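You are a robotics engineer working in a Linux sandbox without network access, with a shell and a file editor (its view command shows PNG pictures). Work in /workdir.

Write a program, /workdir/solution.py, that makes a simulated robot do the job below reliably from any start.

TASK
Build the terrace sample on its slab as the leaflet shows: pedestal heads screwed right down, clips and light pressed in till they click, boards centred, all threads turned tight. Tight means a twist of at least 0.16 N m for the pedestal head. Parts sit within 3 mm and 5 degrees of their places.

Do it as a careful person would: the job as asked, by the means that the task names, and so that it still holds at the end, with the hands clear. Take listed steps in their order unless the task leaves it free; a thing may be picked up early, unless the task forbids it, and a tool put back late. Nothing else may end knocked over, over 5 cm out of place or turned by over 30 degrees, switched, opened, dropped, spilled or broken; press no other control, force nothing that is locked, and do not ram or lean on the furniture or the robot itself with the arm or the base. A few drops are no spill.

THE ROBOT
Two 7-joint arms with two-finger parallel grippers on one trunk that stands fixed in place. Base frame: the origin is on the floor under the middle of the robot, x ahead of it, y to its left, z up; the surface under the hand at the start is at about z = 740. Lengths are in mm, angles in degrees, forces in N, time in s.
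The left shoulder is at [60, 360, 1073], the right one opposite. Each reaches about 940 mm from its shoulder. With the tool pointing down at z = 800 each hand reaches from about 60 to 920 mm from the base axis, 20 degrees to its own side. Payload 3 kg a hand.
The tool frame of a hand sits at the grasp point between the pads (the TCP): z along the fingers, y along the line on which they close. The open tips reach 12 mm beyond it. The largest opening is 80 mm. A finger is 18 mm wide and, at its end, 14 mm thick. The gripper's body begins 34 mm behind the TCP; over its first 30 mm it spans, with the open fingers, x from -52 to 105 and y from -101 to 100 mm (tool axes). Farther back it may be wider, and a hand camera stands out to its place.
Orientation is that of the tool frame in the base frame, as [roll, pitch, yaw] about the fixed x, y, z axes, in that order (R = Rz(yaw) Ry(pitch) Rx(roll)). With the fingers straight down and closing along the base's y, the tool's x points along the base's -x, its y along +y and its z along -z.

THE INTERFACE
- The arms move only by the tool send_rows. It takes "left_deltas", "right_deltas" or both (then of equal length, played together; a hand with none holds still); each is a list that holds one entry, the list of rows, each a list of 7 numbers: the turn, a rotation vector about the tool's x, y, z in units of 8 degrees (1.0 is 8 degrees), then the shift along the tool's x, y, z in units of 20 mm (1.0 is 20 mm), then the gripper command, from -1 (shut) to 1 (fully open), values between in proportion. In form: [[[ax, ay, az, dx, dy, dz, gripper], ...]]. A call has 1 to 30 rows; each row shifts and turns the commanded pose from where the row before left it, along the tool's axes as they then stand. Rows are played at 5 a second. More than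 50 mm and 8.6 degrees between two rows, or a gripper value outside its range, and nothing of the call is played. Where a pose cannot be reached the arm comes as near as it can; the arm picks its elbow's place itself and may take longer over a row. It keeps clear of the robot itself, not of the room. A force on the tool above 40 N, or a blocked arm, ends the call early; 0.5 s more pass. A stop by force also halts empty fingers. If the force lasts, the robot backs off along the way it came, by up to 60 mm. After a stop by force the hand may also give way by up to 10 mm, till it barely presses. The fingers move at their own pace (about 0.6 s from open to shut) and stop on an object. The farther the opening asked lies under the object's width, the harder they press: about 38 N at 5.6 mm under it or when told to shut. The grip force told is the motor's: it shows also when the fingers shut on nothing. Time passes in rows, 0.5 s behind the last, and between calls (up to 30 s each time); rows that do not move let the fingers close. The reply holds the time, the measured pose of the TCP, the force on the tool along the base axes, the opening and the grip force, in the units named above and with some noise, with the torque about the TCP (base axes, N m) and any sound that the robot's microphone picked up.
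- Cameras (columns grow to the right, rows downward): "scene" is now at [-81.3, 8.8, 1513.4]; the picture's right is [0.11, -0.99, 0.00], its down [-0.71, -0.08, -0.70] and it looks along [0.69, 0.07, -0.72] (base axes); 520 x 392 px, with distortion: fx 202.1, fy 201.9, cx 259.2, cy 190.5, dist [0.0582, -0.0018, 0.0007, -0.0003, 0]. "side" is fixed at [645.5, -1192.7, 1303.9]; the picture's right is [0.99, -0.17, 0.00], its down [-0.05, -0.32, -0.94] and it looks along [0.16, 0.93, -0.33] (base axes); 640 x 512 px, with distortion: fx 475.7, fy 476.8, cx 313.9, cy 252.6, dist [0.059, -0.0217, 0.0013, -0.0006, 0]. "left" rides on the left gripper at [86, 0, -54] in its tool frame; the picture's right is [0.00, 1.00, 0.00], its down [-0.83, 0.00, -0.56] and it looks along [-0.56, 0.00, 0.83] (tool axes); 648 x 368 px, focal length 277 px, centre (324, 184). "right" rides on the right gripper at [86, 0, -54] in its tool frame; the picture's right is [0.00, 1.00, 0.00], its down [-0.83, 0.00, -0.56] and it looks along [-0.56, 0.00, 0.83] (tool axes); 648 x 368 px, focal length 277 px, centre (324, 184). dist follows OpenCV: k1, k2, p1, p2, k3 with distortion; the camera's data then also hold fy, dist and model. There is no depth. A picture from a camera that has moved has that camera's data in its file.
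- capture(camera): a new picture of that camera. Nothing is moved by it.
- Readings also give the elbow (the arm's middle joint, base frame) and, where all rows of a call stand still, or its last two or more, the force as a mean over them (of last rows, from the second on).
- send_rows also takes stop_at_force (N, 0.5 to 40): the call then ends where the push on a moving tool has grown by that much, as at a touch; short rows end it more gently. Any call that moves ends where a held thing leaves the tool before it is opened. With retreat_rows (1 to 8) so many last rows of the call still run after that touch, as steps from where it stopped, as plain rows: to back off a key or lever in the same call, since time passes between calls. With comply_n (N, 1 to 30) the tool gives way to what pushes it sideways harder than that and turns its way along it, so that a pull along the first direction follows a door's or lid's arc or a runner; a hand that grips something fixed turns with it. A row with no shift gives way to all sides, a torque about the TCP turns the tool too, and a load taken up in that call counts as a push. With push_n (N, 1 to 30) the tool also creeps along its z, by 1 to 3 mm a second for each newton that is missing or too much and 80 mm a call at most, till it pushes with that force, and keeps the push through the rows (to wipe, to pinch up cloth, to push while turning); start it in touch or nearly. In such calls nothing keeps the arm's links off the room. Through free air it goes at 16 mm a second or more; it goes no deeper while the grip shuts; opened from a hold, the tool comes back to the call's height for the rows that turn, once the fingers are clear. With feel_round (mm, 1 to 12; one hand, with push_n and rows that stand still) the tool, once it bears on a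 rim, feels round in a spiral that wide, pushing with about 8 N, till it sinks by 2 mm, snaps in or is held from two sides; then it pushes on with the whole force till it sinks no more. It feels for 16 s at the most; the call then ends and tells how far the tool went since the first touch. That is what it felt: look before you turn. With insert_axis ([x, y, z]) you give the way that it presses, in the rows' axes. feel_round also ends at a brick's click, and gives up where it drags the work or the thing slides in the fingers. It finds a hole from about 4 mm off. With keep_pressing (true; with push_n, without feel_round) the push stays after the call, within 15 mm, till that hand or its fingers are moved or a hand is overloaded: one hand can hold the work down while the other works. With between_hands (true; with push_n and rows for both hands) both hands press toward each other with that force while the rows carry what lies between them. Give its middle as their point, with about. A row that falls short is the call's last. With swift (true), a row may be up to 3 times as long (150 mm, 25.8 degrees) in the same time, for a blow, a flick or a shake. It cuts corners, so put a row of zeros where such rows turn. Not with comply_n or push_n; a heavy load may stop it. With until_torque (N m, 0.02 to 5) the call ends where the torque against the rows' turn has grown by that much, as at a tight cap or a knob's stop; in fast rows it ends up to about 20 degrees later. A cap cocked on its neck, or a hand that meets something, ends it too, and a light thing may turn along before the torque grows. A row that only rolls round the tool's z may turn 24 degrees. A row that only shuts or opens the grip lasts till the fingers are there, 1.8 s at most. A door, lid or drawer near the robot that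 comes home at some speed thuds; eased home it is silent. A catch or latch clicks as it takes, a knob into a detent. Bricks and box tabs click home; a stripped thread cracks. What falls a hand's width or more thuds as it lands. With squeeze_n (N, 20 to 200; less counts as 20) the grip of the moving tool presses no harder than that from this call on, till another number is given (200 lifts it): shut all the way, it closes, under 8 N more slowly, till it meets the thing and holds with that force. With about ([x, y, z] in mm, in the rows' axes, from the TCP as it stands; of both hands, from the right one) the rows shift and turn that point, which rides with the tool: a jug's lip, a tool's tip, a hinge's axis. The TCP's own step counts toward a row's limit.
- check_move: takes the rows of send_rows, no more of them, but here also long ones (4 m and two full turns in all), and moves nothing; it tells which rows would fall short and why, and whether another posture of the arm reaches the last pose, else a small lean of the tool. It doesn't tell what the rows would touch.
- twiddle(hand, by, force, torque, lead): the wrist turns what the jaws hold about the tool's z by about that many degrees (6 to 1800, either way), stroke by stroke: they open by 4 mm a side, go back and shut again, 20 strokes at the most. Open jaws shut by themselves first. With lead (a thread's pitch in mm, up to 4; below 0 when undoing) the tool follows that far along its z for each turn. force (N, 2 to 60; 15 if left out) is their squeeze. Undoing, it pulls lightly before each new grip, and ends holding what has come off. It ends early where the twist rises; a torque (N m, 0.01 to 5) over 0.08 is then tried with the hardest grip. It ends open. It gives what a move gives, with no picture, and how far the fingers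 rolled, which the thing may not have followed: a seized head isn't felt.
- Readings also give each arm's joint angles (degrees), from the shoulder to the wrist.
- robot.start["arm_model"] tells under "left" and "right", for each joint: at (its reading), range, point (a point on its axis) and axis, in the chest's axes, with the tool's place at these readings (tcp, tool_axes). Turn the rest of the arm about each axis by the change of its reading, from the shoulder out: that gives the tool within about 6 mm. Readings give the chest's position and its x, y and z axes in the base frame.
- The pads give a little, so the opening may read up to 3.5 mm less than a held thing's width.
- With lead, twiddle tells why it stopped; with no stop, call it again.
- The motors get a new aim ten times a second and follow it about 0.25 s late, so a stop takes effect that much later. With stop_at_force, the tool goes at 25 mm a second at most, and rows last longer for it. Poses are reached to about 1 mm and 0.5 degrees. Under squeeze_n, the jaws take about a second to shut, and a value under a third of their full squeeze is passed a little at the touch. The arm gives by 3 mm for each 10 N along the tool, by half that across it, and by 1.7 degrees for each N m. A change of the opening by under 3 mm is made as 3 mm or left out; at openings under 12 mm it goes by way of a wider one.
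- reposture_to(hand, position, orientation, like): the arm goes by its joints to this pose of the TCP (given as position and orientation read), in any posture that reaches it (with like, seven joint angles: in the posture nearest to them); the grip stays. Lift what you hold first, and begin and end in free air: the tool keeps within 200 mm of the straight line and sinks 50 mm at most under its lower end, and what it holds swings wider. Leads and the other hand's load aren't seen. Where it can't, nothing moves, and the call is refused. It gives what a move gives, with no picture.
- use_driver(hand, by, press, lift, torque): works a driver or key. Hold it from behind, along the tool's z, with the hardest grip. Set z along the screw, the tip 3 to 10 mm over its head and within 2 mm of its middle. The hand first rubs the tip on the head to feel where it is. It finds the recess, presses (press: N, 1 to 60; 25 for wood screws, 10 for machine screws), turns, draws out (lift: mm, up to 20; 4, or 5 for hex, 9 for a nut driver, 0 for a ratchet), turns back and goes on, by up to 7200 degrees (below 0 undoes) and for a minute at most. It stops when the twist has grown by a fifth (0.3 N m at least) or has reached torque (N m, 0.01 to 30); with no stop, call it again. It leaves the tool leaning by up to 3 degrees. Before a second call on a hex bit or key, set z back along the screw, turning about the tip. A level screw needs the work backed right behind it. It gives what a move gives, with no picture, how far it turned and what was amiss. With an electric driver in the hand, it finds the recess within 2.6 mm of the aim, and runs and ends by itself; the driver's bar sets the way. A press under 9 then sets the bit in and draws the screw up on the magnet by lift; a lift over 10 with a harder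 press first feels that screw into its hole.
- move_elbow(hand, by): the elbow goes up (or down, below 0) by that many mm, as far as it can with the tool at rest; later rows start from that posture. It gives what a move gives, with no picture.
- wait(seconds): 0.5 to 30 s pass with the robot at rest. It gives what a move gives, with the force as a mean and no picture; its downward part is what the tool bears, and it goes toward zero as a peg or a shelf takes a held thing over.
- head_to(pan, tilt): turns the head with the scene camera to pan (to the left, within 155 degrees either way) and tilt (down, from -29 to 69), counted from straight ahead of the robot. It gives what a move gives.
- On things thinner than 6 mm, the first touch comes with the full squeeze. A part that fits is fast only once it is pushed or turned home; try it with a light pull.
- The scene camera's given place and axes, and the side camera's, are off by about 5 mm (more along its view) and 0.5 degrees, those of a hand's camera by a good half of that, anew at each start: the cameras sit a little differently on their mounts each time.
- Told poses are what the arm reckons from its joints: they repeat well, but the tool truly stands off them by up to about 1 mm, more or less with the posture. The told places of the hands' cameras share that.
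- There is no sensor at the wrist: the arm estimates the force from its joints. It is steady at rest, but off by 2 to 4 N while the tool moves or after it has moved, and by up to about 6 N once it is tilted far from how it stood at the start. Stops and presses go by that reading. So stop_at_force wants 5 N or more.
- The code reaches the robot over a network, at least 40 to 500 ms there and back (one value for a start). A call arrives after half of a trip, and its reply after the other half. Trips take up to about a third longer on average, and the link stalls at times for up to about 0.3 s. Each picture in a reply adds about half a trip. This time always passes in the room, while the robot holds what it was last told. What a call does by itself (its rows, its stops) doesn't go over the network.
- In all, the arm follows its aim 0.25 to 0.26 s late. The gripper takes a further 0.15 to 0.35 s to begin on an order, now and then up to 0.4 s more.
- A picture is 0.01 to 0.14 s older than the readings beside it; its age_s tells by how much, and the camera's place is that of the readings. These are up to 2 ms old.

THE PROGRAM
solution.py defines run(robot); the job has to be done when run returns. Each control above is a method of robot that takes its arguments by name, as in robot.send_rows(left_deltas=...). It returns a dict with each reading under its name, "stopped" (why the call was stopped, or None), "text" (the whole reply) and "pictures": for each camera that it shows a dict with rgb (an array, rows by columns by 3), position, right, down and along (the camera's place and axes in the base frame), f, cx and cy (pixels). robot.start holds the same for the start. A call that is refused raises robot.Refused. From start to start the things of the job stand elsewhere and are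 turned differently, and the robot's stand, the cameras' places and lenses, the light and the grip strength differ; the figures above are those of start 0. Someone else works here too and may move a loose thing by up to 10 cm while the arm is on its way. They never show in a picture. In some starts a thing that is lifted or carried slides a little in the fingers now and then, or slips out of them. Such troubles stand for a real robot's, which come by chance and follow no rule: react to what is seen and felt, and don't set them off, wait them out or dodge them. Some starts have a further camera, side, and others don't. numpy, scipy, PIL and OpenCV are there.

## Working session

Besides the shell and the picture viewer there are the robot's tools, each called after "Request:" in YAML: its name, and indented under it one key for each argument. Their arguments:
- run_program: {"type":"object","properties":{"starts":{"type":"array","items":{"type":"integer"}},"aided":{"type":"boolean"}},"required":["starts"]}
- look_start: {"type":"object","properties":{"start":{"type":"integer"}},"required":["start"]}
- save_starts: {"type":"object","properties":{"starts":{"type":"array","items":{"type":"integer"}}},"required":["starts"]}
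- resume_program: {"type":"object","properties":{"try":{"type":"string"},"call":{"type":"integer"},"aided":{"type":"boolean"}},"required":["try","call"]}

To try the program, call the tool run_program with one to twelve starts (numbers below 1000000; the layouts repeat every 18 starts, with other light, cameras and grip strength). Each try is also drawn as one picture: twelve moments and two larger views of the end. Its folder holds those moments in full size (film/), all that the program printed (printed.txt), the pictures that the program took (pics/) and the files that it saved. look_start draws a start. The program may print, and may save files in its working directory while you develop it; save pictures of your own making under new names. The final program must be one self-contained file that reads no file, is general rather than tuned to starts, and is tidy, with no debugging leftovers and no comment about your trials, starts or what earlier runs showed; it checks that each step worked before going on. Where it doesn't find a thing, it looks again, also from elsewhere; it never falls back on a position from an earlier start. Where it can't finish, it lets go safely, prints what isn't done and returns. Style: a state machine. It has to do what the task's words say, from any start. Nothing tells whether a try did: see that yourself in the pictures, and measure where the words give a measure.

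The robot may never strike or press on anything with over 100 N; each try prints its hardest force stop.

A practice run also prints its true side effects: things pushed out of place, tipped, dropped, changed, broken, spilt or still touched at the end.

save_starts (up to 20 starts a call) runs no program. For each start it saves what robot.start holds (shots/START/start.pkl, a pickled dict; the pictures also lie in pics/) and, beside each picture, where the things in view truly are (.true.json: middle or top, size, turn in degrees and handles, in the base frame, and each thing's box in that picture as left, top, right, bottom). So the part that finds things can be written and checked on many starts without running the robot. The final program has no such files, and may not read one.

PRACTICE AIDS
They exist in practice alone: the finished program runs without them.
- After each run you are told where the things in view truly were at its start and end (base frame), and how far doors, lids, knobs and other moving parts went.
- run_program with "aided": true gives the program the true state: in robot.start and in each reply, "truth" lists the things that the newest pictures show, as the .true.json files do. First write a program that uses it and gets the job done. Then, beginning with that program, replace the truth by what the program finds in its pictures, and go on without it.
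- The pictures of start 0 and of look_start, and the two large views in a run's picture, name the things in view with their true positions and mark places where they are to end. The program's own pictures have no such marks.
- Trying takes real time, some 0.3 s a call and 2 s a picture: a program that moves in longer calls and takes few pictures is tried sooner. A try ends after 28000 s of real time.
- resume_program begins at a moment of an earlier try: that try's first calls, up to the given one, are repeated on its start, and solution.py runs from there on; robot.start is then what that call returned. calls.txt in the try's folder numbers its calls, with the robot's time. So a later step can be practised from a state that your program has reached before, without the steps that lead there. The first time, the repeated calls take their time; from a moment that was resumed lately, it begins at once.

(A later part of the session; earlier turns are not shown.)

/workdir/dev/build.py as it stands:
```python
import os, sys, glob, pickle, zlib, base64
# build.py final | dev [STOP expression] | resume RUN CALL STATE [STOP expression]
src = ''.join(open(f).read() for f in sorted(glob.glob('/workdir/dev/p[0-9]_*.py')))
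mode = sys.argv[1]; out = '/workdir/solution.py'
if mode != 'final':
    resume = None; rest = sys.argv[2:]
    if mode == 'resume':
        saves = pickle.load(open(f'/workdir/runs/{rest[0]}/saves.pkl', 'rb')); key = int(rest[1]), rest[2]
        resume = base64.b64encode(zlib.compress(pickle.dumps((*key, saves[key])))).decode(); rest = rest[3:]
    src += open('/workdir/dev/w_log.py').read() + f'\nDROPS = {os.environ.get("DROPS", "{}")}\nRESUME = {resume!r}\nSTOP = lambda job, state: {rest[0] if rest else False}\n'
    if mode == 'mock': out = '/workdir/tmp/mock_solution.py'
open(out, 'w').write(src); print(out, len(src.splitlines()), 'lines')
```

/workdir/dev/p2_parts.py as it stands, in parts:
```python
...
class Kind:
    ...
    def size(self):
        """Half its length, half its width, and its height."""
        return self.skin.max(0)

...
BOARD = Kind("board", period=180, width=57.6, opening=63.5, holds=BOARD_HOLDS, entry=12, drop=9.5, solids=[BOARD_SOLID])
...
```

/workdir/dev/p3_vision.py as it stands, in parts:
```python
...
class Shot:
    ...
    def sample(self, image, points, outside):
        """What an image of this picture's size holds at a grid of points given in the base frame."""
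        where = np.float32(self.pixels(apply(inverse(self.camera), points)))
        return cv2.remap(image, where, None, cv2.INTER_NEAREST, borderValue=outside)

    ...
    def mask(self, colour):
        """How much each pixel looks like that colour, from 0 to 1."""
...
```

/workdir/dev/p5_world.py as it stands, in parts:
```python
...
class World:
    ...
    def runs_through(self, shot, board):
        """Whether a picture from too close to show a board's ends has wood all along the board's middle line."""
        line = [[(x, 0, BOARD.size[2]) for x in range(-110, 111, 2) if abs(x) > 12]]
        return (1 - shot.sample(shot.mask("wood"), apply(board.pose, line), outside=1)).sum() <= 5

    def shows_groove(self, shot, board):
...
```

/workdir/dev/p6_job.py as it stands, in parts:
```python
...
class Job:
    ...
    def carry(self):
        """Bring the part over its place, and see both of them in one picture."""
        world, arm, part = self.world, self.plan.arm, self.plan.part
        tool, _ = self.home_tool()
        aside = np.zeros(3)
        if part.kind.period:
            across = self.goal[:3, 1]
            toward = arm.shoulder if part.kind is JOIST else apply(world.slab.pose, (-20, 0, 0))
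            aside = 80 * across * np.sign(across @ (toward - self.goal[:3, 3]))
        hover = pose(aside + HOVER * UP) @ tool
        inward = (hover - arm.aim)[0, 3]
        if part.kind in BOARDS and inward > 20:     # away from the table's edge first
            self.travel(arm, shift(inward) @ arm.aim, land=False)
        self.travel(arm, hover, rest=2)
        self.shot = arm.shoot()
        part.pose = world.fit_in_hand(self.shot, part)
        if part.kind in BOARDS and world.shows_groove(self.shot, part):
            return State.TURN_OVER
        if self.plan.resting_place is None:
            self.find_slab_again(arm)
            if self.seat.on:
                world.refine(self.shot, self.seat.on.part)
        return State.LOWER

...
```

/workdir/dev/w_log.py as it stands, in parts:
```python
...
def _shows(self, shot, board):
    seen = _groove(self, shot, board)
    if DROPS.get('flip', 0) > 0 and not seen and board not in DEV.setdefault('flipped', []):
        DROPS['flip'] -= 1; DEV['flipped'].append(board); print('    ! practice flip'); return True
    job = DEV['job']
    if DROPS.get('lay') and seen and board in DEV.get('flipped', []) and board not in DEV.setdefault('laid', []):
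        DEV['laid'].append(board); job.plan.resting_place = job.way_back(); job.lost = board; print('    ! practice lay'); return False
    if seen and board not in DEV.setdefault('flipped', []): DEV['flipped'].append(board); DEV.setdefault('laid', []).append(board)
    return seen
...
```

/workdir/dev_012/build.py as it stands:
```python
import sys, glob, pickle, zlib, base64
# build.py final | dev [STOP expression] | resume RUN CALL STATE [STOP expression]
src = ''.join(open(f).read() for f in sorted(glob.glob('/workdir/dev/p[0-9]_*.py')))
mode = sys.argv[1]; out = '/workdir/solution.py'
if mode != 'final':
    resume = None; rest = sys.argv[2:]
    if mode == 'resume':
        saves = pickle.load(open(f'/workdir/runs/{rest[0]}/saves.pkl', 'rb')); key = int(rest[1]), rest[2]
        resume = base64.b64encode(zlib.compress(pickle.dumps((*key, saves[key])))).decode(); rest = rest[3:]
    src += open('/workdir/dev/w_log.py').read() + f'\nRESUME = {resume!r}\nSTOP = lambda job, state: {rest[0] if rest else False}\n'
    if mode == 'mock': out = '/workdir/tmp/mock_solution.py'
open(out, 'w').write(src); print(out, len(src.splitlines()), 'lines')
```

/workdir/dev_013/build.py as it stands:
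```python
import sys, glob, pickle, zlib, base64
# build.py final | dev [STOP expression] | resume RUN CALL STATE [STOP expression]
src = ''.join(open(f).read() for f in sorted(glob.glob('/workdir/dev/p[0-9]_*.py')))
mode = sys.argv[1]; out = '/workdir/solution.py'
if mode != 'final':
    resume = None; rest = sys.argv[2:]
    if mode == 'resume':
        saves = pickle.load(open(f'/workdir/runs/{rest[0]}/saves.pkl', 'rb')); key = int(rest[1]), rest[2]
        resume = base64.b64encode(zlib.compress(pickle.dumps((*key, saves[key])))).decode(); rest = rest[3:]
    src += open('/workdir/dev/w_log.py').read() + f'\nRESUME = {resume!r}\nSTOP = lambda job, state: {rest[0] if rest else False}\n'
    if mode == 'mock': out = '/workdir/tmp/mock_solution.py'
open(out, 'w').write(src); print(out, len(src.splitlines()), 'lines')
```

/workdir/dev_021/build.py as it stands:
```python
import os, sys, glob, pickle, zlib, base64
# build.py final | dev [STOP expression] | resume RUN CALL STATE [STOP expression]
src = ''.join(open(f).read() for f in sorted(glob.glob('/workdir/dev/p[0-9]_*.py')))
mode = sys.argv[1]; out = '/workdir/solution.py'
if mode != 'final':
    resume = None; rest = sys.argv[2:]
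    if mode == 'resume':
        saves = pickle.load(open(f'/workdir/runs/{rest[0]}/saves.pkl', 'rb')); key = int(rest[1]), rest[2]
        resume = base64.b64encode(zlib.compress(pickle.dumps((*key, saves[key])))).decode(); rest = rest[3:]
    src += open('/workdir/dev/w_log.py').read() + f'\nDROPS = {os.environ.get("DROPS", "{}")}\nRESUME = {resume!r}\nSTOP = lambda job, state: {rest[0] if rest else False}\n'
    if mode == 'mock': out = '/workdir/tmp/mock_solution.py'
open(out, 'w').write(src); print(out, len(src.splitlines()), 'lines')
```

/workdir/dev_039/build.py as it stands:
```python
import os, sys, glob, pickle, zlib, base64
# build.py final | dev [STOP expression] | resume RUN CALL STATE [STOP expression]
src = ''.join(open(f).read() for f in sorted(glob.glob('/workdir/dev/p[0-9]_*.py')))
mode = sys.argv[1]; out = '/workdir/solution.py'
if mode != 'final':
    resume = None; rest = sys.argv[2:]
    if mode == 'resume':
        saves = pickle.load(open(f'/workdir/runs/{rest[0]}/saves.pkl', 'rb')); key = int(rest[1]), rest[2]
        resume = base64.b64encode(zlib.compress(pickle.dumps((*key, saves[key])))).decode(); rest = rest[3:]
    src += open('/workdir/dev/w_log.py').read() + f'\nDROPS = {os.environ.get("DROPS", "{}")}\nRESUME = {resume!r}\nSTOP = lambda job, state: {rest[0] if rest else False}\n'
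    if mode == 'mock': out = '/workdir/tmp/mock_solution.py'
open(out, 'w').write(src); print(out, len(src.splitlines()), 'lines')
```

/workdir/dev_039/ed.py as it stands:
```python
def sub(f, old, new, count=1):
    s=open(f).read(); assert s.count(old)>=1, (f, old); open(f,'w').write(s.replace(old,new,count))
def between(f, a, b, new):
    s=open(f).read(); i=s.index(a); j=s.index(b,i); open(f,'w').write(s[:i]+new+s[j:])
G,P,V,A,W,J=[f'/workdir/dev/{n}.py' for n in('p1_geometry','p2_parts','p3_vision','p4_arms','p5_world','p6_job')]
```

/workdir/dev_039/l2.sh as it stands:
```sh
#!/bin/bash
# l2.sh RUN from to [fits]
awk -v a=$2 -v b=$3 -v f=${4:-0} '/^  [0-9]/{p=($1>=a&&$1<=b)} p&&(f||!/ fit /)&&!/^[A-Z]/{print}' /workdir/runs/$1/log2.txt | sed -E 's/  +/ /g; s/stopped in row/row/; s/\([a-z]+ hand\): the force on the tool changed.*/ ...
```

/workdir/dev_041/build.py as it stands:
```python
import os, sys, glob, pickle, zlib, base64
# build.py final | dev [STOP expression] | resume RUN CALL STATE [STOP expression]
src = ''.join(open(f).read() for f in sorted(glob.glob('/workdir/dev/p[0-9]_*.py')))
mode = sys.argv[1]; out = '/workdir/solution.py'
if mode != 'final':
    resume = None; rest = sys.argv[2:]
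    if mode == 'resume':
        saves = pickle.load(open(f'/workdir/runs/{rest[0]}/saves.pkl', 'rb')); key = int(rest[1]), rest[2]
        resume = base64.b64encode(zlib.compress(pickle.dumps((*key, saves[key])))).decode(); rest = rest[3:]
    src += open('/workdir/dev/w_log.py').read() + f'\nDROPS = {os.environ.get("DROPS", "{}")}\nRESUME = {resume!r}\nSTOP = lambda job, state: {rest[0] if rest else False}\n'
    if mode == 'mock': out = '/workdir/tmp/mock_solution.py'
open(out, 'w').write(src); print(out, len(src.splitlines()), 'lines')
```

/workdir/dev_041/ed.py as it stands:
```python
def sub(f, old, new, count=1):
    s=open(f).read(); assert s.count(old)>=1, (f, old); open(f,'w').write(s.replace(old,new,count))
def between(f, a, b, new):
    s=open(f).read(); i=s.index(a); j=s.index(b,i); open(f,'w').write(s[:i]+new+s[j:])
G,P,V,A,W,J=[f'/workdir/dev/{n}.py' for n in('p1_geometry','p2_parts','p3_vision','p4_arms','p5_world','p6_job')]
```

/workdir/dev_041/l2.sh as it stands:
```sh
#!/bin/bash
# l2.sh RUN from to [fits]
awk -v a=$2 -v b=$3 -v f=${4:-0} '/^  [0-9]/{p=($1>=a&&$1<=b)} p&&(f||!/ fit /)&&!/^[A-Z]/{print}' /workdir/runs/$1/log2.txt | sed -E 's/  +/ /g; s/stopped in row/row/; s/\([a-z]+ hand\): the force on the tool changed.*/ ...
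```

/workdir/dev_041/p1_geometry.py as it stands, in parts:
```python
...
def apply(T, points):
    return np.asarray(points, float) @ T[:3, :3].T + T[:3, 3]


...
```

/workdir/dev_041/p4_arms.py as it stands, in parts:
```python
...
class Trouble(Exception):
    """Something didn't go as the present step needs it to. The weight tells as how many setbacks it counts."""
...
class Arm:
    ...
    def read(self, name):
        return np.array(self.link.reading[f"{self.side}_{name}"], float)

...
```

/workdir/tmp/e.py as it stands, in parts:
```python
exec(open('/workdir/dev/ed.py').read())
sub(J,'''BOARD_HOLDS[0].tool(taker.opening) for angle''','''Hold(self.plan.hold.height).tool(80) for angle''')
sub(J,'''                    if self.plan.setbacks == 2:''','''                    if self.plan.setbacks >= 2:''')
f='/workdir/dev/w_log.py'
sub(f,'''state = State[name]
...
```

```bash
cd /workdir && cat > tmp/edit.py <<'EOF'
exec(open('/workdir/dev/ed.py').read())
sub(J, '''        aside = np.zeros(3)
        if part.kind.period:
''', '''        aside = np.zeros(3)
        if part.kind.period and self.plan.resting_place is None:
''')
sub(W, '''        """Whether a picture from too close to show a board's ends has wood all along the board's middle line."""
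        line = [[(x, 0, BOARD.size[2]) for x in range(-110, 111, 2) if abs(x) > 12]]
        return (1 - shot.sample(shot.mask("wood"), apply(board.pose, line), outside=1)).sum() <= 5
''', '''        """Whether a picture from too close to show a board's ends has wood all along the board."""
        lines = [[(x, y, BOARD.size[2]) for x in range(-110, 111, 2) if abs(x) > 12] for y in (-14, 0, 14)]
        return (1 - shot.sample(shot.mask("wood"), apply(board.pose, lines), outside=1).max(0)).sum() <= 5
''')
sub('/workdir/dev/w_log.py', "job.lost = board; print('    ! practice lay'); return False", "job.lost = board; print('    ! practice lay'); raise Trouble('practice lay')")
EOF
python3 tmp/edit.py && cat dev/p3_vision.py | sed -n 1,90p && diff dev_041/p6_job.py dev/p6_job.py; diff dev_041/p5_world.py dev/p5_world.py; ls runs | tail -20
```

```text
# ---------------------------------------------------------------- seeing

CAMERA = np.array([86.0, 0.0, -54.0])       # a hand camera's place and line of sight in the tool frame
SIGHT = np.array([-0.5613, 0.0, 0.8277])

# For each colour: the mix of red, green and blue that drops across its outline, and the least drop that counts.
CONTRAST = {"dark": ((-1 / 3, -1 / 3, -1 / 3), 0.10), "strip": ((-1 / 3, -1 / 3, -1 / 3), 0.08),
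            "hole": ((1 / 3, 1 / 3, 1 / 3), 0.06), "lens": ((1 / 3, 1 / 3, 1 / 3), 0.08),
            "red": ((0.93, -1.07, -0.07), 0.08), "blue": ((-0.57, -0.57, 0.93), 0.10), "yellow": ((0, 1, -1), 0.15),
            "green": ((-1, 1, 0), 0.07), "wood": ((0.9, -0.1, -1.1), 0.05), "tan": ((1, 0, -1), 0.08),
            "steel": ((-1, 0, 1), 0.06)}
# Red less green and green less blue, over the brightness.
HUES = {"grey": (0, 0), "red": (0.85, 0.1), "blue": (-0.33, -0.7), "yellow": (0.18, 0.68), "green": (-0.35, 0.03),
        "wood": (0.27, 0.19), "tan": (0.15, 0.26)}
UNDECIDED = 0.4     # what a hidden pixel counts for


class Shot:
    """A picture from a hand's camera, scaled so that the table is white."""

    def __init__(self, picture, mount=np.eye(4)):
        rgb = picture["rgb"].astype(np.float32)
        light = rgb.mean(2)
        grey = np.ptp(rgb, axis=2) < 0.28 * light
        grey &= light >= np.median(light[grey])
        self.rgb = rgb / np.median(rgb[grey], axis=0)
        axes = np.column_stack([picture["right"], picture["down"], picture["along"]])
        self.told = pose(picture["position"], Rotation.from_matrix(axes).as_matrix())
        self.camera = self.told @ mount
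        self.focus, self.centre = picture["f"], np.array([picture["cx"], picture["cy"]]) - 0.5
        self.fingers = []       # the hand's own fingers, which hide things
        self.contrasts = {}

    def pixels(self, points):
        """Where points given in the camera's frame appear."""
        return self.centre + self.focus * points[..., :2] / np.maximum(points[..., 2:], 1.0)

    def sample(self, image, points, outside):
        """What an image of this picture's size holds at a grid of points given in the base frame."""
        where = np.float32(self.pixels(apply(inverse(self.camera), points)))
        return cv2.remap(image, where, None, cv2.INTER_NEAREST, borderValue=outside)

    def contrast(self, colour):
        if colour not in self.contrasts:
            self.contrasts[colour] = self.rgb @ np.float32(CONTRAST[colour][0])
        return self.contrasts[colour]

    def mask(self, colour):
        """How much each pixel looks like that colour, from 0 to 1."""
        rgb = cv2.GaussianBlur(self.rgb, (0, 0), 0.7)
        light = rgb.mean(2)
        hue = -np.diff(rgb, axis=2) / (light[..., None] + 0.1)
        nearest = np.argmin([((hue - centre) ** 2).sum(2) for centre in HUES.values()], axis=0)
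        named = {name: nearest == index for index, name in enumerate(HUES)}
        if colour == "strip":
            around = cv2.morphologyEx(light, cv2.MORPH_CLOSE, np.ones((11, 11)))
            return np.float32(np.clip((0.86 - light / (around + 0.05)) / 0.25, 0, 1) * named["grey"])
        if colour == "lens":
            around = cv2.morphologyEx(light, cv2.MORPH_OPEN, np.ones((41, 41)))
            return np.float32((light > 1.2 * around) & (light > 0.75) & named["grey"])
        if colour == "dark":
            return np.float32(np.clip((0.68 - light) / 0.2, 0, 1) * named["grey"])
        return np.float32(named[colour])


def spot(shot, kind, level):
    """Likely poses of parts of a kind that lie flat at that height, the likeliest first."""
    grain, corner, size = 2.0, np.array([380.0, -660.0]), (350, 660)
    marks = [solid for solid in kind.solids if solid.mark]
    ground = np.stack(np.meshgrid(*(corner[k] + grain * np.arange(size[k]) for k in (0, 1)), indexing="ij"), -1)
    half = int(max(np.linalg.norm(solid.points[:, :2], axis=1).max() for solid in marks) / grain) + 6

    def draw(canvas, points, value):
        cv2.fillConvexPoly(canvas, cv2.convexHull(np.int32(16 * points[:, ::-1])), value, shift=4)

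    plans = {}
    for solid in marks:
        if solid.colour not in plans:
            heights = np.full((*size, 1), level + solid.top)
            where = np.float32(shot.pixels(apply(inverse(shot.camera), np.dstack([ground, heights]))))
            plans[solid.colour] = cv2.remap(shot.mask(solid.colour), where[..., 0], where[..., 1], cv2.INTER_LINEAR)
    yaws = np.arange(-kind.period / 2, kind.period / 2, 3.0) if kind.period else [0.0]
    best, best_yaw = np.zeros(size, np.float32), np.zeros(size)
    for yaw in yaws:
        score = 0
        for colour, plan in plans.items():
            inside = np.zeros((2 * half + 1, 2 * half + 1), np.float32)
            for solid in marks:
26a27
>     TURN_OVER = auto()
182c183
<         """Look over both sides of the table, and further till both joists are known, as each has its own seat."""
---
>         """Look over the table. Both joists are sought longest, as each has its own seat."""
185,186c186,187
<             self.world.scan(shot, *(LOOSE_KINDS if number <= 2 else [JOIST]))
<             if number >= 2 and JOIST not in self.missing_kinds():
---
>             self.world.scan(shot, *(LOOSE_KINDS if number <= 2 else self.missing_kinds()))
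>             if not any(kind is JOIST or number < 4 for kind in self.missing_kinds()):
351c352
<         elif kind in BOARDS:
---
>         elif kind is BOARD:
427a429,431
>             if not part.kind.period and not part.fallen:
>                 tips = [(x, side * (arm.opening + FINGER) / 2, TIP) for x in (-12, 0, 12) for side in (-1, 1)]
>                 part.bumps.append(apply(arm.pose, tips))
470c474
<         if part.kind.period:
---
>         if part.kind.period and self.plan.resting_place is None:
480a485,486
>         if part.kind in BOARDS and world.shows_groove(self.shot, part):
>             return State.TURN_OVER
486a493,517
>     def turn_over(self):
>         """Pass a board that is held groove up to the other hand, which takes it from the opposite side."""
>         giver, board = self.plan.arm, self.plan.part
>         free = taker = next(arm for arm in self.arms if arm is not giver)
>         self.travel(giver, pose(self.world.slab.at + 250 * UP, turn("x", -90 * giver.sign) @ DOWN), rest=2)
>         upright = board.pose @ shift(z=board.kind.size[2]) @ spin("x", 180)
>         taker.opening = 80
>         tools = [upright @ spin("z", angle) @ Hold(self.plan.hold.height).tool(80) for angle in board.kind.turns]
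>         tool = max(tools, key=lambda tool: tool[:3, 0] @ giver.aim[:3, 0]) @ shift(30 + board.local[0, 3])
>         try:
>             self.travel(taker, tool @ shift(z=-70))
>             if taker.approach(tool @ shift(z=-35), tool, step=5):
>                 raise Trouble(f"a finger met the {board.kind.name}")
>             taker.grip(0)
>             if abs(taker.width - board.kind.width) > 3.5:
>                 raise Trouble(f"the jaws didn't close on the {board.kind.name}")
>             board.pass_to(taker)
>             board.pose, taker.load, giver.load = upright, board, None
>             self.plan.arm, free = taker, giver
>         finally:
>             free.grip(80)
>             free.move(free.aim @ shift(z=-70), step=18)
>             self.make_room_for(self.plan.arm)
>         return State.CARRY
> 
711c742
<                     if self.plan.setbacks == 2:
---
>                     if self.plan.setbacks >= 2:
130,133c130,140
<         """Whether a picture from too close to show a board's ends has wood all along the board's middle line."""
<         line = [[(x, 0, BOARD.size[2]) for x in range(-110, 111, 2) if abs(x) > 12]]
<         where = np.float32(shot.pixels(apply(inverse(shot.camera) @ board.pose, line)))
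<         return (1 - cv2.remap(shot.mask("wood"), where, None, cv2.INTER_NEAREST, borderValue=1)).sum() <= 5
---
>         """Whether a picture from too close to show a board's ends has wood all along the board."""
>         lines = [[(x, y, BOARD.size[2]) for x in range(-110, 111, 2) if abs(x) > 12] for y in (-14, 0, 14)]
>         return (1 - shot.sample(shot.mask("wood"), apply(board.pose, lines), outside=1).max(0)).sum() <= 5
> 
>     def shows_groove(self, shot, board):
>         """Whether a held board is upside down: the groove along its underside is darker than the wood beside it."""
>         ys = np.arange(-24, 25)
>         grid = [[(x, y, BOARD.size[2]) for y in ys] for x in range(-70, 71, 4) if abs(x) > 12]
>         light = shot.sample(shot.rgb.mean(2), apply(board.pose, grid), outside=0)
>         across = light[light.all(1)].sum(0)
>         return across[abs(ys) <= 8].mean() < 0.85 * across[abs(ys) >= 12].mean()
261c268
<                 taking, angle, _ = best_turn(world, arm, kind, part.pose, tool, obstacles)
---
>                 taking, angle, _ = best_turn(world, arm, kind, part.pose, tool, np.vstack([obstacles, *part.bumps]))
040_start238
040_start239
040_start240
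041_start241
041_start242
041_start243
041_start244
041_start245
041_start246
041_start247
041_start248
041_start249
041_start250
041_start251
041_start252
042_start231
042_start240
042_start241
042_start250
043_start241
```

```bash
cd /workdir && cat dev/jobload.py; cat dev/ls.sh; cat dev/ends.py; sed -n 1,80p runs/043_start241/log.txt | cut -c1-170
```

```text
"""load a saved job: job = load(RUN, CALL, STATE)"""
import glob, pickle, sys, time, io
exec(''.join(open(f).read() for f in sorted(glob.glob('/workdir/dev/p[0-9]_*.py'))) + open('/workdir/dev/w_log.py').read())
fit = _fit
def load(run, call, state):
    saves = pickle.load(open(f'/workdir/runs/{run}/saves.pkl', 'rb'))
    job = Job.__new__(Job); job.lost = None; job.link = None; load_job(job, saves[call, state])
    job.world.slab_home = job.__dict__.get('slab_home', getattr(job.world, 'slab_home', None)); return job
def why(job, part, goal):
    w = job.world; kind = part.kind
    for arm in job.arms:
        for hold in [*kind.holds, *kind.spare_holds]:
            tool = hold.tool(kind.opening); out = []
            for place, obst in ((part.pose, w.obstacles(part)), (goal, w.obstacles(part))):
                rows = []
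                floor = apply(place, kind.skin)[:, 2].min() + 0.7 if tilt(place) > 2.5 else -math.inf
                for a in kind.turns:
                    T = place @ spin('z', a) @ tool
                    if tilt(T) < 180 - STEEPEST: continue
                    ok = [lowest_point(T, kind.opening, FINGER_BOXES) >= floor, arm.spare_reach(T) > 0 and abs(arm.swing(T)) < WRIST_SWING - 12]
                    rows.append((all(ok), round(w.room(T, kind.opening, obst), 1), ok, int(180 - tilt(T))))
                out.append(max(rows, default=None))
            if out[0]: print(arm.side, round(hold.height, 1), hold.pitch, out)
#!/bin/bash
# ls.sh RUN: the whole log, short
sed -E 's/ cpu[0-9.]+//; s/\| slab.*//; s/(Cross)?Hold\(height=([0-9.-]{1,4})[0-9]*, roll=([0-9.-]+), pitch=([0-9.-]+)[^)]*\)/H\2,\3,\4/; s/  +/ /g; s/stopped in row/row/; s/the commanded pose.*//; s/ t[0-9]+ / /; s/\[ /[/g' /workdir/runs/$1/log.txt | grep -vE ">RECOVER *$|^\[[0-9]+\] (RECOVER>|GRASP>CARRY|SCREW>CHECK|LOWER>RELEASE|CARRY>LOWER|PRESS>REL)" | cut -c1-150
"""ends.py RUNPREFIX: montage of the last hand pictures of each try -> tmp/v.png"""
import sys, glob, cv2, numpy as np
tiles=[]
for d in sorted(glob.glob(f'/workdir/runs/{sys.argv[1]}_start*')):
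    f=sorted(glob.glob(d+'/pics/*.png')+glob.glob(d+'/pics/*.jpg'))[-1]
    im=cv2.imread(f)[40:340,124:524]
    cv2.putText(im,d.split('start')[-1],(4,20),0,0.7,(0,255,255),2); tiles.append(im)
while len(tiles)%4: tiles.append(0*tiles[0])
cv2.imwrite('/workdir/tmp/v.png',np.vstack([np.hstack(tiles[i:i+4]) for i in range(0,len(tiles),4)]))
[507] t820 RECOVER>CHOOSE cpu0.0
[509] t820 CHOOSE>SIGHT cpu0.0 seat16 left board [571.1 381.7 739.8] Hold(height=8, roll=0.0, pitch=0.0, cost=0.0, depth=5.0) turn 0 cost 5 
[509] t822 SIGHT>GRASP cpu0.1 board [577.7 375.7 739.6] (no truth)
GRASP: the board has been moved
[511] t824 GRASP>RECOVER cpu0.1 board [577.7 375.7 739.6] (no truth) | slab [684.7  75.9 739.1] (no truth) w64.0
[513] t827 RECOVER>CHOOSE cpu0.0
[515] t827 CHOOSE>SIGHT cpu0.0 seat16 left board [672.6 392.  739.6] Hold(height=8, roll=0.0, pitch=0.0, cost=0.0, depth=5.0) turn 0 cost 6 
[515] t829 SIGHT>GRASP cpu0.1 board [672.9 392.3 739.4] (no truth)
[517] t837 GRASP>CARRY cpu0.1 board [673.5 392.  759.3] (no truth) inhand [ 0.5 -0.  19.7] [ 0.1  0.1 -0.3] | slab [684.7  75.9 739.1] (no truth) w57.6
    ! practice flip
[523] t841 CARRY>TURN_OVER cpu0.1 board [669.3  76.8 903.2] (no truth) inhand [ 0.5 -0.1 20.9] [ 0.1  0.4 -0.2] | slab [684.7  75.9 739.1] (no truth)
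[525] t861 TURN_OVER>CARRY cpu0.0
    ! practice lay
[533] t866 CARRY>LOWER cpu0.1 board [672.1  76.9 900.2] (no truth) inhand [-30.7  -0.5  23.1] [-0.7  0.5 -0. ] | slab [684.7  75.9 739.1] (no truth)
[535] t873 LOWER>RELEASE cpu0.0 off [ 0.1 -0.1 -0.4] F[ 0.1 -1.2  5.2]
[541] t876 CHOOSE>SIGHT cpu0.0 seat16 right board [ 795.5 -220.6  739.9] Hold(height=8, roll=0, pitch=-12, cost=15, depth=5.0) turn 0 cost 18 
    ~ 544 move_elbow [559.5, -450.5, 999.8] [87, 12, -98, 132, 16, 51, -22] 
    ~ 545 reposture_to [559.8, -450.9, 999.4] [-34, -2, 24, 132, 1, 50, -11] 
[541] t889 SIGHT>GRASP cpu0.1 board [ 795.9 -220.3  739.7] (no truth)
GRASP: the board has been moved
[547] t891 GRASP>RECOVER cpu0.1 board [ 795.9 -220.3  739.7] (no truth) | slab [684.7  75.9 739.1] (no truth) w63.6
[549] t894 RECOVER>CHOOSE cpu0.0
[551] t894 CHOOSE>SIGHT cpu0.0 seat16 right board [ 795.9 -220.3  739.7] Hold(height=8, roll=0, pitch=-12, cost=15, depth=5.0) turn 0 cost 48 
[551] t896 SIGHT>GRASP cpu0.1 board [ 796.  -220.5  739.6] (no truth)
GRASP: the board has been moved
[553] t898 GRASP>RECOVER cpu0.1 board [ 796.  -220.5  739.6] (no truth) | slab [684.7  75.9 739.1] (no truth) w63.6
[555] t901 RECOVER>CHOOSE cpu0.0
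[557] t901 CHOOSE>SIGHT cpu0.0 seat16 right board [ 796.  -220.5  739.6] Hold(height=8, roll=0, pitch=-12, cost=15, depth=5.0) turn 0 cost 78 
[557] t903 SIGHT>GRASP cpu0.1 board [ 796.5 -220.4  739.5] (no truth)
[559] t910 GRASP>CARRY cpu0.0 w57.6
[564] t914 CARRY>TURN_OVER cpu0.1 board [672.3  76.7 900.7] (no truth) inhand [ 3.9 -0.6 25.9] [ 0.2 12.1 -0.2] | slab [684.7  75.9 739.1] (no truth)
[566] t935 TURN_OVER>CARRY cpu0.0
[574] t942 CARRY>LOWER cpu0.1 board [670.5  78.  900.6] (no truth) inhand [-33.8   0.2  23.9] [-0.6  0.3 -0.1] | slab [684.5  76.4 738.9] (no truth)
[577] t947 LOWER>RELEASE cpu0.0 off [ 0.4  0.2 -1.2] F[-2.9  0.   4.4]
[583] t964 CHECK>CHOOSE cpu0.3 board [750.7  70.4 834.3] (no truth) | slab [684.4  76.6 739. ] (no truth)
[592] t964 CHOOSE>SIGHT cpu0.0 seat17 left board [578.  375.9 739.5] Hold(height=13, roll=0.0, pitch=0.0, cost=3, depth=5.0) turn 0 cost 23 
[592] t967 SIGHT>GRASP cpu0.1 board [577.6 375.6 739.3] (no truth)
GRASP: the board has been moved
[594] t969 GRASP>RECOVER cpu0.1 board [577.6 375.6 739.3] (no truth) | slab [684.4  76.6 739. ] (no truth) w63.6
[596] t973 RECOVER>CHOOSE cpu0.0
[598] t973 CHOOSE>SIGHT cpu0.0 seat17 left board [577.6 375.6 739.3] Hold(height=8, roll=0, pitch=12, cost=15, depth=5.0) turn 0 cost 50 
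[598] t974 SIGHT>GRASP cpu0.1 board [577.3 375.6 739.2] (no truth)
[600] t982 GRASP>CARRY cpu0.0 w57.6
[605] t986 CARRY>TURN_OVER cpu0.1 board [697.5  74.3 903.1] err [-0.6 -0.7 -0.5] dyaw -0.9 tilt 0.4/180 inhand [-3.7 -0.2 24.1] [  0.2 -11.6   0.4] | slab [684.4  76.6 73
[608] t1008 TURN_OVER>CARRY cpu0.0
[616] t1014 CARRY>LOWER cpu0.2 board [697.3  75.2 900.6] err [ 0.3  0.3 -2. ] dyaw -0.4 tilt 0.8/1 inhand [-27.1  -0.   22.8] [-0.3  0.4  0.1] | slab [685.8  76.6 739.6] 
[619] t1020 LOWER>RELEASE cpu0.0 off [-0.4  0.2 -2.6] F[-1.9 -0.6  1.1]
[625] t1024 CHECK>CHOOSE cpu0.2 board [619.8  81.3 835.2] err [-0.2 -0.7 -0.4] dyaw 0.1 tilt 0.0/0 | slab [685.5  76.2 739.7] err [0.5 0.2 0.2] dyaw -0.2 tilt 0.0/0
[627] t1024 CHOOSE>SIGHT cpu0.0 seat18 left drilled board [756.4 366.7 739.5] Hold(height=13, roll=0.0, pitch=0.0, cost=3, depth=5.0) turn 0 cost 17 
[627] t1031 SIGHT>GRASP cpu0.1 drilled board [756.3 366.9 739.3] err [ 0.3 -1.1 -0.2] dyaw -0.2 tilt 0.0/0
[630] t1039 GRASP>CARRY cpu0.1 drilled board [756.2 367.3 759.2] err [ 0.2 -0.7 19.7] dyaw -0.3 tilt 0.0/0 inhand [ 0.3 -0.1 25.7] [ 0.2 -0.   0.1] | slab [685.5  76.2 73
    ! practice flip
[636] t1042 CARRY>TURN_OVER cpu0.1 drilled board [605.5  81.8 904.4] err [-0.6 -2.3 -1.2] dyaw -0.1 tilt 0.5/0 inhand [-0.9 -0.1 26.5] [-0.1  0.4  0. ] | slab [685.5  76.
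[638] t1062 TURN_OVER>CARRY cpu0.0
    ! practice lay
[646] t1068 CARRY>LOWER cpu0.1 drilled board [605.3  83.7 900.9] err [ 0.4  0.8 -0.7] dyaw 0.3 tilt 0.9/179 inhand [-29.   -0.5  27.8] [-0.4  0.4 -0.3] | slab [685.5  76.
[648] t1074 LOWER>RELEASE cpu0.0 off [ 0.5 -0.2 -0.3] F[0.  1.1 3.1]
[654] t1078 CHOOSE>SIGHT cpu0.0 seat18 right drilled board [ 795.5 -220.6  739.9] Hold(height=13, roll=0.0, pitch=0.0, cost=3, depth=5.0) turn 0 cost 15 
[654] t1080 SIGHT>GRASP cpu0.1 drilled board [ 795.5 -220.3  739.8] err [ 0.5 -0.3  0.2] dyaw -0.0 tilt 0.0/180
GRASP: the drilled board has been moved
[656] t1082 GRASP>RECOVER cpu0.1 drilled board [ 795.5 -220.3  739.8] err [ 0.5 -0.3  0.2] dyaw -0.0 tilt 0.0/180 | slab [685.5  76.2 739.7] err [0.5 0.2 0.2] dyaw -0.2 t
[658] t1086 RECOVER>CHOOSE cpu0.0
[660] t1086 CHOOSE>SIGHT cpu0.0 seat18 right drilled board [ 795.5 -220.3  739.8] Hold(height=13, roll=0.0, pitch=0.0, cost=3, depth=5.0) turn 0 cost 45 
[660] t1087 SIGHT>GRASP cpu0.1 drilled board [ 795.4 -220.3  739.7] err [ 0.4 -0.3  0.2] dyaw -0.0 tilt 0.0/180
GRASP: the drilled board has been moved
[662] t1090 GRASP>RECOVER cpu0.1 drilled board [ 795.4 -220.3  739.7] err [ 0.4 -0.3  0.2] dyaw -0.0 tilt 0.0/180 | slab [685.5  76.2 739.7] err [0.5 0.2 0.2] dyaw -0.2 t
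[664] t1093 RECOVER>CHOOSE cpu0.0
[666] t1093 CHOOSE>SIGHT cpu0.0 seat18 right drilled board [ 795.4 -220.3  739.7] Hold(height=13, roll=0.0, pitch=0.0, cost=3, depth=5.0) turn 0 cost 75 
[666] t1094 SIGHT>GRASP cpu0.1 drilled board [ 795.3 -220.1  739.6] err [ 0.3 -0.1  0.1] dyaw -0.0 tilt 0.0/180
[668] t1102 GRASP>CARRY cpu0.0 w57.6
[673] t1106 CARRY>TURN_OVER cpu0.2 drilled board [606.5  83.5 905.5] err [ 0.6  0.5 -1.1] dyaw -0.2 tilt 0.7/180 inhand [-0.  -0.5 24.9] [-0.6  0.1 -0.2] | slab [685.5  7
[675] t1125 TURN_OVER>CARRY cpu0.0
CARRY: the slab can't be made out
[683] t1136 CARRY>RECOVER cpu3.5 drilled board [622.2 105.1 956. ] err [ 1.2 -1.  -1.6] dyaw -0.4 tilt 0.5/1 inhand [-30.7   0.2  28.6] [-0.   0.4 -0.2] | slab [685.5  76
[687] t1141 RECOVER>CARRY cpu0.0
CARRY: the slab can't be made out
[689] t1149 CARRY>RECOVER cpu3.4 drilled board [623.6 103.6 956.8] err [ 1.8 -1.4 -0.8] dyaw 0.1 tilt 0.7/1 inhand [-31.4  -0.1  28.6] [ 0.1  0.5 -0.2] | slab [685.5  76.
[693] t1154 RECOVER>CARRY cpu0.0
[695] t1159 CARRY>LOWER cpu0.1 drilled board [677.2 366.4 809.9] err [ 0.3 -2.7 -1.7] dyaw -0.1 tilt 0.2/1 inhand [-31.6  -0.1  29.1] [ 0.5  0.4 -0.1] | slab [685.5  76.2
[698] t1164 LOWER>RELEASE cpu0.0 off [ 1.   0.  -0.9] F[-0.2  0.3  0.9]
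```

```bash
cd /workdir && DROPS="{'flip':2,'lay':1,'state':'RECOVER'}" python3 dev/build.py resume 042_start241 507 CHOOSE
```

```text
/workdir/solution.py 2036 lines
```

Request:
resume_program:
  try: "041_start241"
  call: 487
  aided: true

```text
start 241: the program ran to its end; ended at 1330 s after 268 calls; force stops 1, the hardest at 40 N; side effects: none; picture: runs/044_start241/film.png
truly, at the start (base frame, mm): pedestal slab middle [739.0, 75.0, 766.0], turned -96.0 degrees; joist pad middle [696.0, -297.0, 744.0], turned -94.0 degrees; joist pad middle [715.0, -360.0, 744.0], turned -83.0 degrees; joist pad middle [778.0, -292.0, 744.0], turned -88.0 degrees; joist pad middle [840.0, -386.0, 744.0], turned -87.0 degrees; aluminium joist middle [861.0, 417.0, 752.0], turned -13.0 degrees; aluminium joist middle [864.0, -240.0, 752.0], turned 0.0 degrees; reeded teak board middle [572.0, 380.0, 750.0], turned -88.0 degrees; drilled teak board middle [756.0, 368.0, 750.0], turned -89.0 degrees; reeded teak board middle [671.0, 393.0, 750.0], turned -89.0 degrees; pedestal head middle [701.0, -142.0, 766.0], turned -97.0 degrees; pedestal head middle [714.0, -225.0, 766.0], turned -85.0 degrees; pedestal head middle [780.0, -121.0, 766.0], turned -83.0 degrees; pedestal head middle [795.0, -220.0, 766.0], turned -95.0 degrees; board clip middle [589.0, -151.0, 754.0], turned -93.0 degrees; board clip middle [586.0, -199.0, 754.0], turned -93.0 degrees
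truly, at the end (base frame, mm): pedestal slab middle [719.0, 73.0, 766.0], turned -95.0 degrees; joist pad middle [799.0, -14.0, 807.0], turned -114.0 degrees; joist pad middle [639.0, 160.0, 807.0], turned -29.0 degrees; joist pad middle [624.0, 2.0, 807.0], turned -62.0 degrees; aluminium joist middle [726.0, 152.0, 823.0], turned 85.0 degrees; aluminium joist middle [711.0, -6.0, 823.0], turned -95.0 degrees; reeded teak board middle [784.0, 66.0, 846.0], turned 85.0 degrees; drilled teak board middle [718.0, 73.0, 846.0], turned -95.0 degrees; reeded teak board middle [653.0, 80.0, 846.0], turned -95.0 degrees; pedestal head middle [814.0, 145.0, 804.0], turned -69.0 degrees; pedestal head middle [639.0, 161.0, 804.0], turned -35.0 degrees; pedestal head middle [624.0, 2.0, 804.0], turned -59.0 degrees; pedestal head middle [800.0, -14.0, 804.0], turned -72.0 degrees; board clip middle [777.0, -12.0, 837.0], turned -81.0 degrees; board clip middle [711.0, -6.0, 837.0], turned -69.0 degrees; board clip middle [646.0, 1.0, 837.0], turned -69.0 degrees
83 log lines; last: [774] t1330 PARK>DONE cpu0.0
CARRY: practice lay
CARRY: the left hand has no room at the board's place
CARRY: practice lay
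CARRY: the left hand has no room at the drilled board's place
CARRY: the drilled board left the fingers
DRAG: the left arm was stopped: stopped in row 13 (left hand): the force on the tool passed its limit at 40 N (the readi
DRAG: the drilled board had to be shifted
```

```bash
cd /workdir && dev/ls.sh 044_start241
```

```text
[509] CHOOSE>SIGHT seat16 left board [571.1 381.7 739.8] H8,0.0,0.0 turn 0 cost 5 
[509] SIGHT>GRASP board [577.6 375.7 739.6] (no truth)
[517] CARRY>TURN_OVER board [671.1 76.8 902.8] err [0.2 -1.2 -1.8] dyaw -0.1 tilt 0.4/180 inhand [-0.4 0.2 20.7] [-0.1 0.3 0.2] 
[520] TURN_OVER>CARRY
[536] CHECK>CHOOSE board [751.2 70.5 835.2] err [0.2 -0.5 -0.4] dyaw 0.2 tilt 0.0/0 
[538] CHOOSE>SIGHT seat17 left board [672.4 392.1 739.6] H8,0.0,0.0 turn 0 cost 6 
[538] SIGHT>GRASP board [672.8 392.3 739.4] err [-0.2 -0.7 -0.2] dyaw 0.1 tilt 0.0/0
 ! practice flip
[547] CARRY>TURN_OVER board [700.1 74.3 903. ] err [0.1 -0.7 -1.6] dyaw -0.1 tilt 0.4/0 inhand [0.1 0.1 20. ] [-0.1 0.3 -0. ] 
[550] TURN_OVER>CARRY
 ! practice lay
CARRY: practice lay
[558] CARRY>RECOVER board [701.6 75.7 900.6] err [0.6 0.8 -1. ] dyaw -0.2 tilt 0.6/179 inhand [-29.6 -0.3 23.4] [-0.4 0.6 0.2] 
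 ! 564 ['right hand out of reach, approached as far as the arm can: row 2 (row 2: the arm is stretched; short by 14.0 m']
[563] CARRY>TURN_OVER board [795.8 -220. 809.1] err [0.9 -0.1 -0.5] dyaw 0.2 tilt 0.4/180 inhand [-29.6 -0.5 23. ] [-0.5 0.9 0.1] 
[566] TURN_OVER>CARRY
CARRY: the left hand has no room at the board's place
[584] CHOOSE>SIGHT seat17 left board [672.8 392.3 739.4] H13,0.0,0.0 turn 0 cost 23 
[584] SIGHT>GRASP board [673.6 393.6 739.2] err [0.6 -0.4 -0.4] dyaw -0.3 tilt 0.0/0
[601] CHECK>CHOOSE board [619.3 82.1 834.9] err [-0.7 -0.9 -0.7] dyaw -0.3 tilt 0.0/0 
[603] CHOOSE>SIGHT seat18 left drilled board [756.6 366.5 739.3] H13,0.0,0.0 turn 0 cost 17 
[603] SIGHT>GRASP drilled board [756.4 366.8 739.2] err [0.4 -1.2 -0.4] dyaw -0.3 tilt 0.0/0
 ! practice flip
[611] CARRY>TURN_OVER drilled board [605.1 83.5 905.5] err [-1. -1.5 -1.1] dyaw -0.4 tilt 0.5/1 inhand [-0.7 0.2 25.5] [-0.2 0.7 -0.2] 
[613] TURN_OVER>CARRY
 ! practice lay
CARRY: practice lay
[621] CARRY>RECOVER drilled board [605.7 84. 899.4] err [0.7 3.9 -1.3] dyaw 0.7 tilt 5.3/175 inhand [-28.7 -0.8 32.5] [0.1 5.3 0. ] 
 ! 626 ['right hand out of reach, approached as far as the arm can: row 4 (row 4: the arm is stretched; short by 19.0 m']
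[625] CARRY>TURN_OVER drilled board [795. -220.5 808.9] err [3.1 -0.5 -0.8] dyaw 0.2 tilt 0.6/180 inhand [-28.7 -0.4 32.5] [0.2 5.4 -0.1] 
[628] TURN_OVER>CARRY
CARRY: the left hand has no room at the drilled board's place
 ! 641 ['row 18 (left hand): the held thing left the tool; 
CARRY: the drilled board left the fingers
[642] FIND_FALLEN>CHOOSE drilled board [757.9 252.6 749.8] err [0.4 -1.1 -1. ] dyaw -0.6 tilt 24.6/22 
[654] CHOOSE>DRAG
 ! 663 ['row 13 (left hand): the force on the tool passed its limit at 40 N (the readings are from after the']
DRAG: the left arm was stopped: row 13 (left hand): the force on the tool passed its limit at 40 N (the readings are from after the stop); 
[665] CHOOSE>DRAG
DRAG: the drilled board had to be shifted
[677] FIND_FALLEN>CHOOSE drilled board [771.1 280.5 738.3] err [0.1 -0.5 -1.2] dyaw 0.3 tilt 0.0/0 
[689] CHOOSE>DRAG
[689] DRAG>CHOOSE 
[697] CHOOSE>SIGHT seat18 left drilled board [794.5 301.9 739.8] H13,0.0,0.0 turn 0 cost 15 
[697] SIGHT>GRASP drilled board [794.4 301.9 739.6] err [0.4 -1.1 0. ] dyaw -0.1 tilt 0.0/0
[713] CHECK>CHOOSE drilled board [684.5 75.7 834.7] err [-0.5 -1.3 -0.9] dyaw -0.1 tilt 0.0/0 
[722] CHOOSE>SIGHT seat19 right light [604.8 -302.9 751.4] H2,0,0 turn 30 cost 0 
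[722] SIGHT>GRASP light [605.1 -302.2 751.3] (no truth)
[734] LOWER>PRESS off [-0.2 -0.3 0.7] F[-0.3 -0.9 -0.6]
[747] CHECK>CHOOSE light [685.4 76.5 855.6] (no truth) 
[749] CHOOSE>RETURN_SLAB
[749] RETURN_SLAB>CENTRE 
[756] CENTRE>PARK 
[774] PARK>DONE
```

View /workdir/runs/044_start241/film.png

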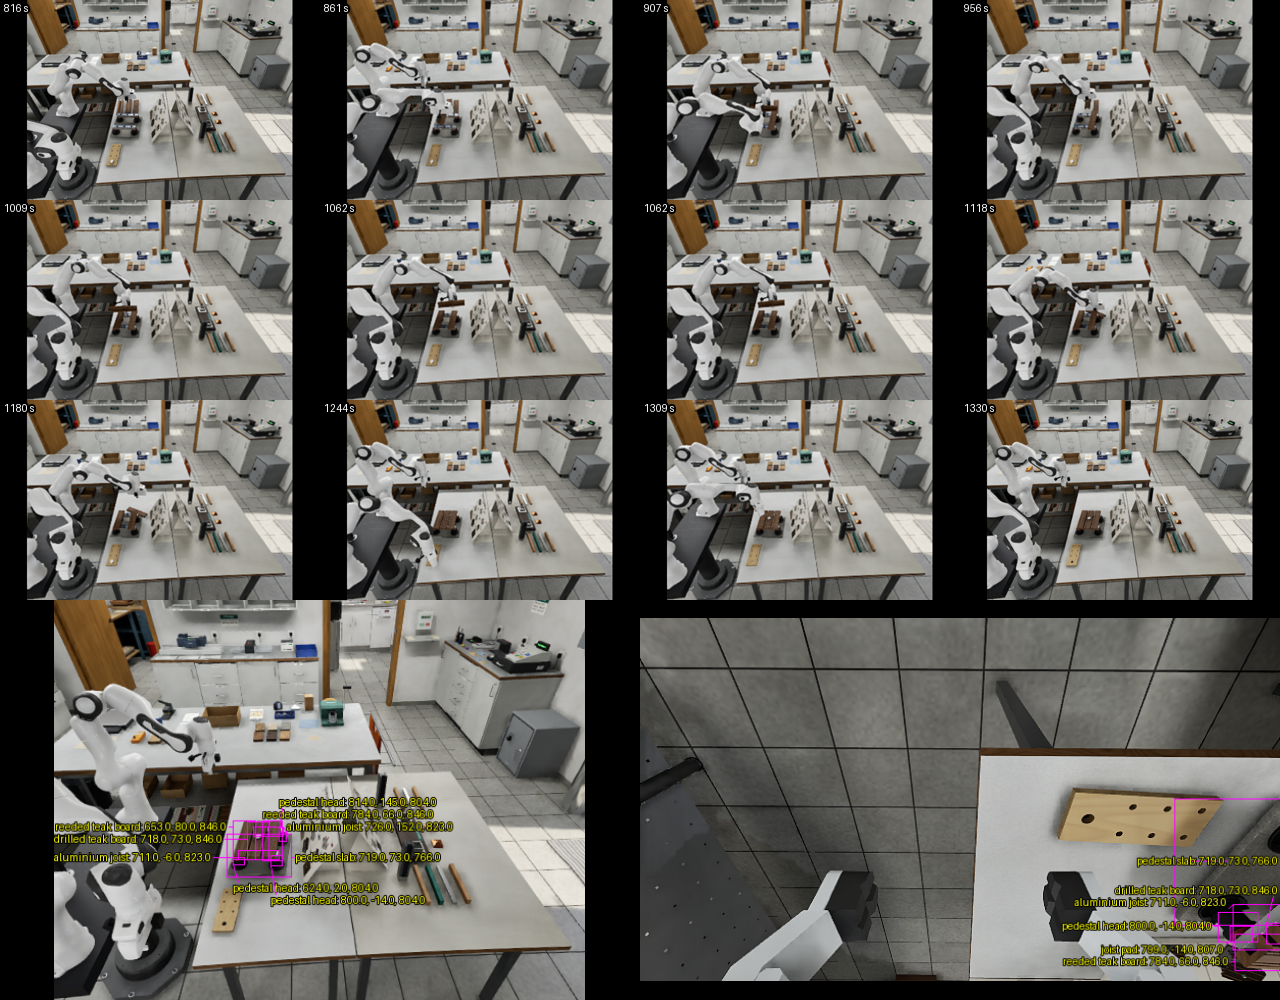

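```bash
cd /workdir && cat > tmp/edit.py <<'EOF'
exec(open('/workdir/dev/ed.py').read())
sub(J, "            self.plan.arm, free = taker, giver\n", "            self.plan.arm, self.plan.resting_place, free = taker, None, giver\n")
EOF
python3 tmp/edit.py && DROPS="{'flip':2,'state':'RECOVER'}" python3 dev/build.py resume 042_start241 507 CHOOSE; dev/l2.sh 044_start241 655 666
```

```text
/workdir/solution.py 2036 lines
 655 DRAG t1103.2 l n24 [746.9, 197.8, 920.0] [179.9, 0.2, -103.3] F[-1.0, -0.5, 0.8] Tz-0.04 w0.0 J[44, 44, -40, 86, 31, 60, 74] 
 657 DRAG t1106.8 l n13 [702.4, 270.4, 920.0] [179.8, 0.0, 166.7] F[2.2, -0.3, 0.6] Tz-0.16 w0.0 J[32, 30, -27, 104, 17, 50, -16] 
 659 DRAG t1110.2 l n13 [774.2, 315.0, 919.8] [-179.8, 0.1, 77.0] F[-2.0, 0.2, 1.0] Tz0.07 w0.0 J[12, 39, -10, 84, 8, 57, -104] 
 661 DRAG t1114.7 l n5 [762.4, 250.1, 808.0] [-179.9, 0.0, 90.1] F[-0.1, 0.0, 1.8] Tz-0.04 w0.0 J[18, 49, -11, 86, 12, 47, -87] 
 662 DRAG t1118.3 l n18 [762.9, 250.3, 784.8] [-179.9, 0.0, 90.1] F[0.9, -0.9, 0.7] Tz0.01 w0.0 J[17, 51, -10, 85, 12, 45, -87] ['row 15 TOUCH
 663 DRAG t1121.8 l n13 [755.5, 278.9, 782.6] [179.8, 0.3, 90.1] F[-2.3, -0.8, 3.9] Tz-0.12 w0.0 J[15, 50, -10, 89, 12, 42, -90] ['row 13 (left hand): the force on the to
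 665 RECOVER t1124.8 l n4 [754.6, 279.3, 832.4] [179.7, 0.2, 90.1] F[-0.3, -0.5, -1.0] Tz-0.14 w0.0 J[15, 44, -10, 91, 10, 46, -89] 
 666 DRAG t1131.8 l n25 [746.3, 197.9, 920.4] [-179.9, 0.0, -103.5] F[-0.9, 0.3, 0.9] Tz-0.05 w0.0 J[44, 44, -40, 87, 31, 60, 73] 
```

Request:
resume_program:
  try: "041_start241"
  call: 487
  aided: true

```text
start 241: the program ran to its end; ended at 1129 s after 169 calls; force stops 0; side effects: none; picture: runs/045_start241/film.png
truly, at the start (base frame, mm): pedestal slab middle [739.0, 75.0, 766.0], turned -96.0 degrees; joist pad middle [696.0, -297.0, 744.0], turned -94.0 degrees; joist pad middle [715.0, -360.0, 744.0], turned -83.0 degrees; joist pad middle [778.0, -292.0, 744.0], turned -88.0 degrees; joist pad middle [840.0, -386.0, 744.0], turned -87.0 degrees; aluminium joist middle [861.0, 417.0, 752.0], turned -13.0 degrees; aluminium joist middle [864.0, -240.0, 752.0], turned 0.0 degrees; reeded teak board middle [572.0, 380.0, 750.0], turned -88.0 degrees; drilled teak board middle [756.0, 368.0, 750.0], turned -89.0 degrees; reeded teak board middle [671.0, 393.0, 750.0], turned -89.0 degrees; pedestal head middle [701.0, -142.0, 766.0], turned -97.0 degrees; pedestal head middle [714.0, -225.0, 766.0], turned -85.0 degrees; pedestal head middle [780.0, -121.0, 766.0], turned -83.0 degrees; pedestal head middle [795.0, -220.0, 766.0], turned -95.0 degrees; board clip middle [589.0, -151.0, 754.0], turned -93.0 degrees; board clip middle [586.0, -199.0, 754.0], turned -93.0 degrees
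truly, at the end (base frame, mm): pedestal slab middle [721.0, 73.0, 766.0], turned -96.0 degrees; joist pad middle [800.0, -15.0, 807.0], turned -114.0 degrees; joist pad middle [641.0, 160.0, 807.0], turned -29.0 degrees; joist pad middle [625.0, 2.0, 807.0], turned -62.0 degrees; aluminium joist middle [727.0, 152.0, 823.0], turned 84.0 degrees; aluminium joist middle [713.0, -6.0, 823.0], turned -96.0 degrees; reeded teak board middle [785.0, 66.0, 846.0], turned 85.0 degrees; drilled teak board middle [719.0, 73.0, 846.0], turned -95.0 degrees; reeded teak board middle [654.0, 78.0, 846.0], turned -95.0 degrees; pedestal head middle [816.0, 144.0, 804.0], turned -69.0 degrees; pedestal head middle [641.0, 161.0, 804.0], turned -35.0 degrees; pedestal head middle [625.0, 2.0, 804.0], turned -60.0 degrees; pedestal head middle [801.0, -15.0, 804.0], turned -73.0 degrees; board clip middle [778.0, -12.0, 837.0], turned -81.0 degrees; board clip middle [713.0, -6.0, 837.0], turned -69.0 degrees; board clip middle [647.0, 0.0, 837.0], turned -69.0 degrees
42 log lines; last: [675] t1129 PARK>DONE cpu0.0
```

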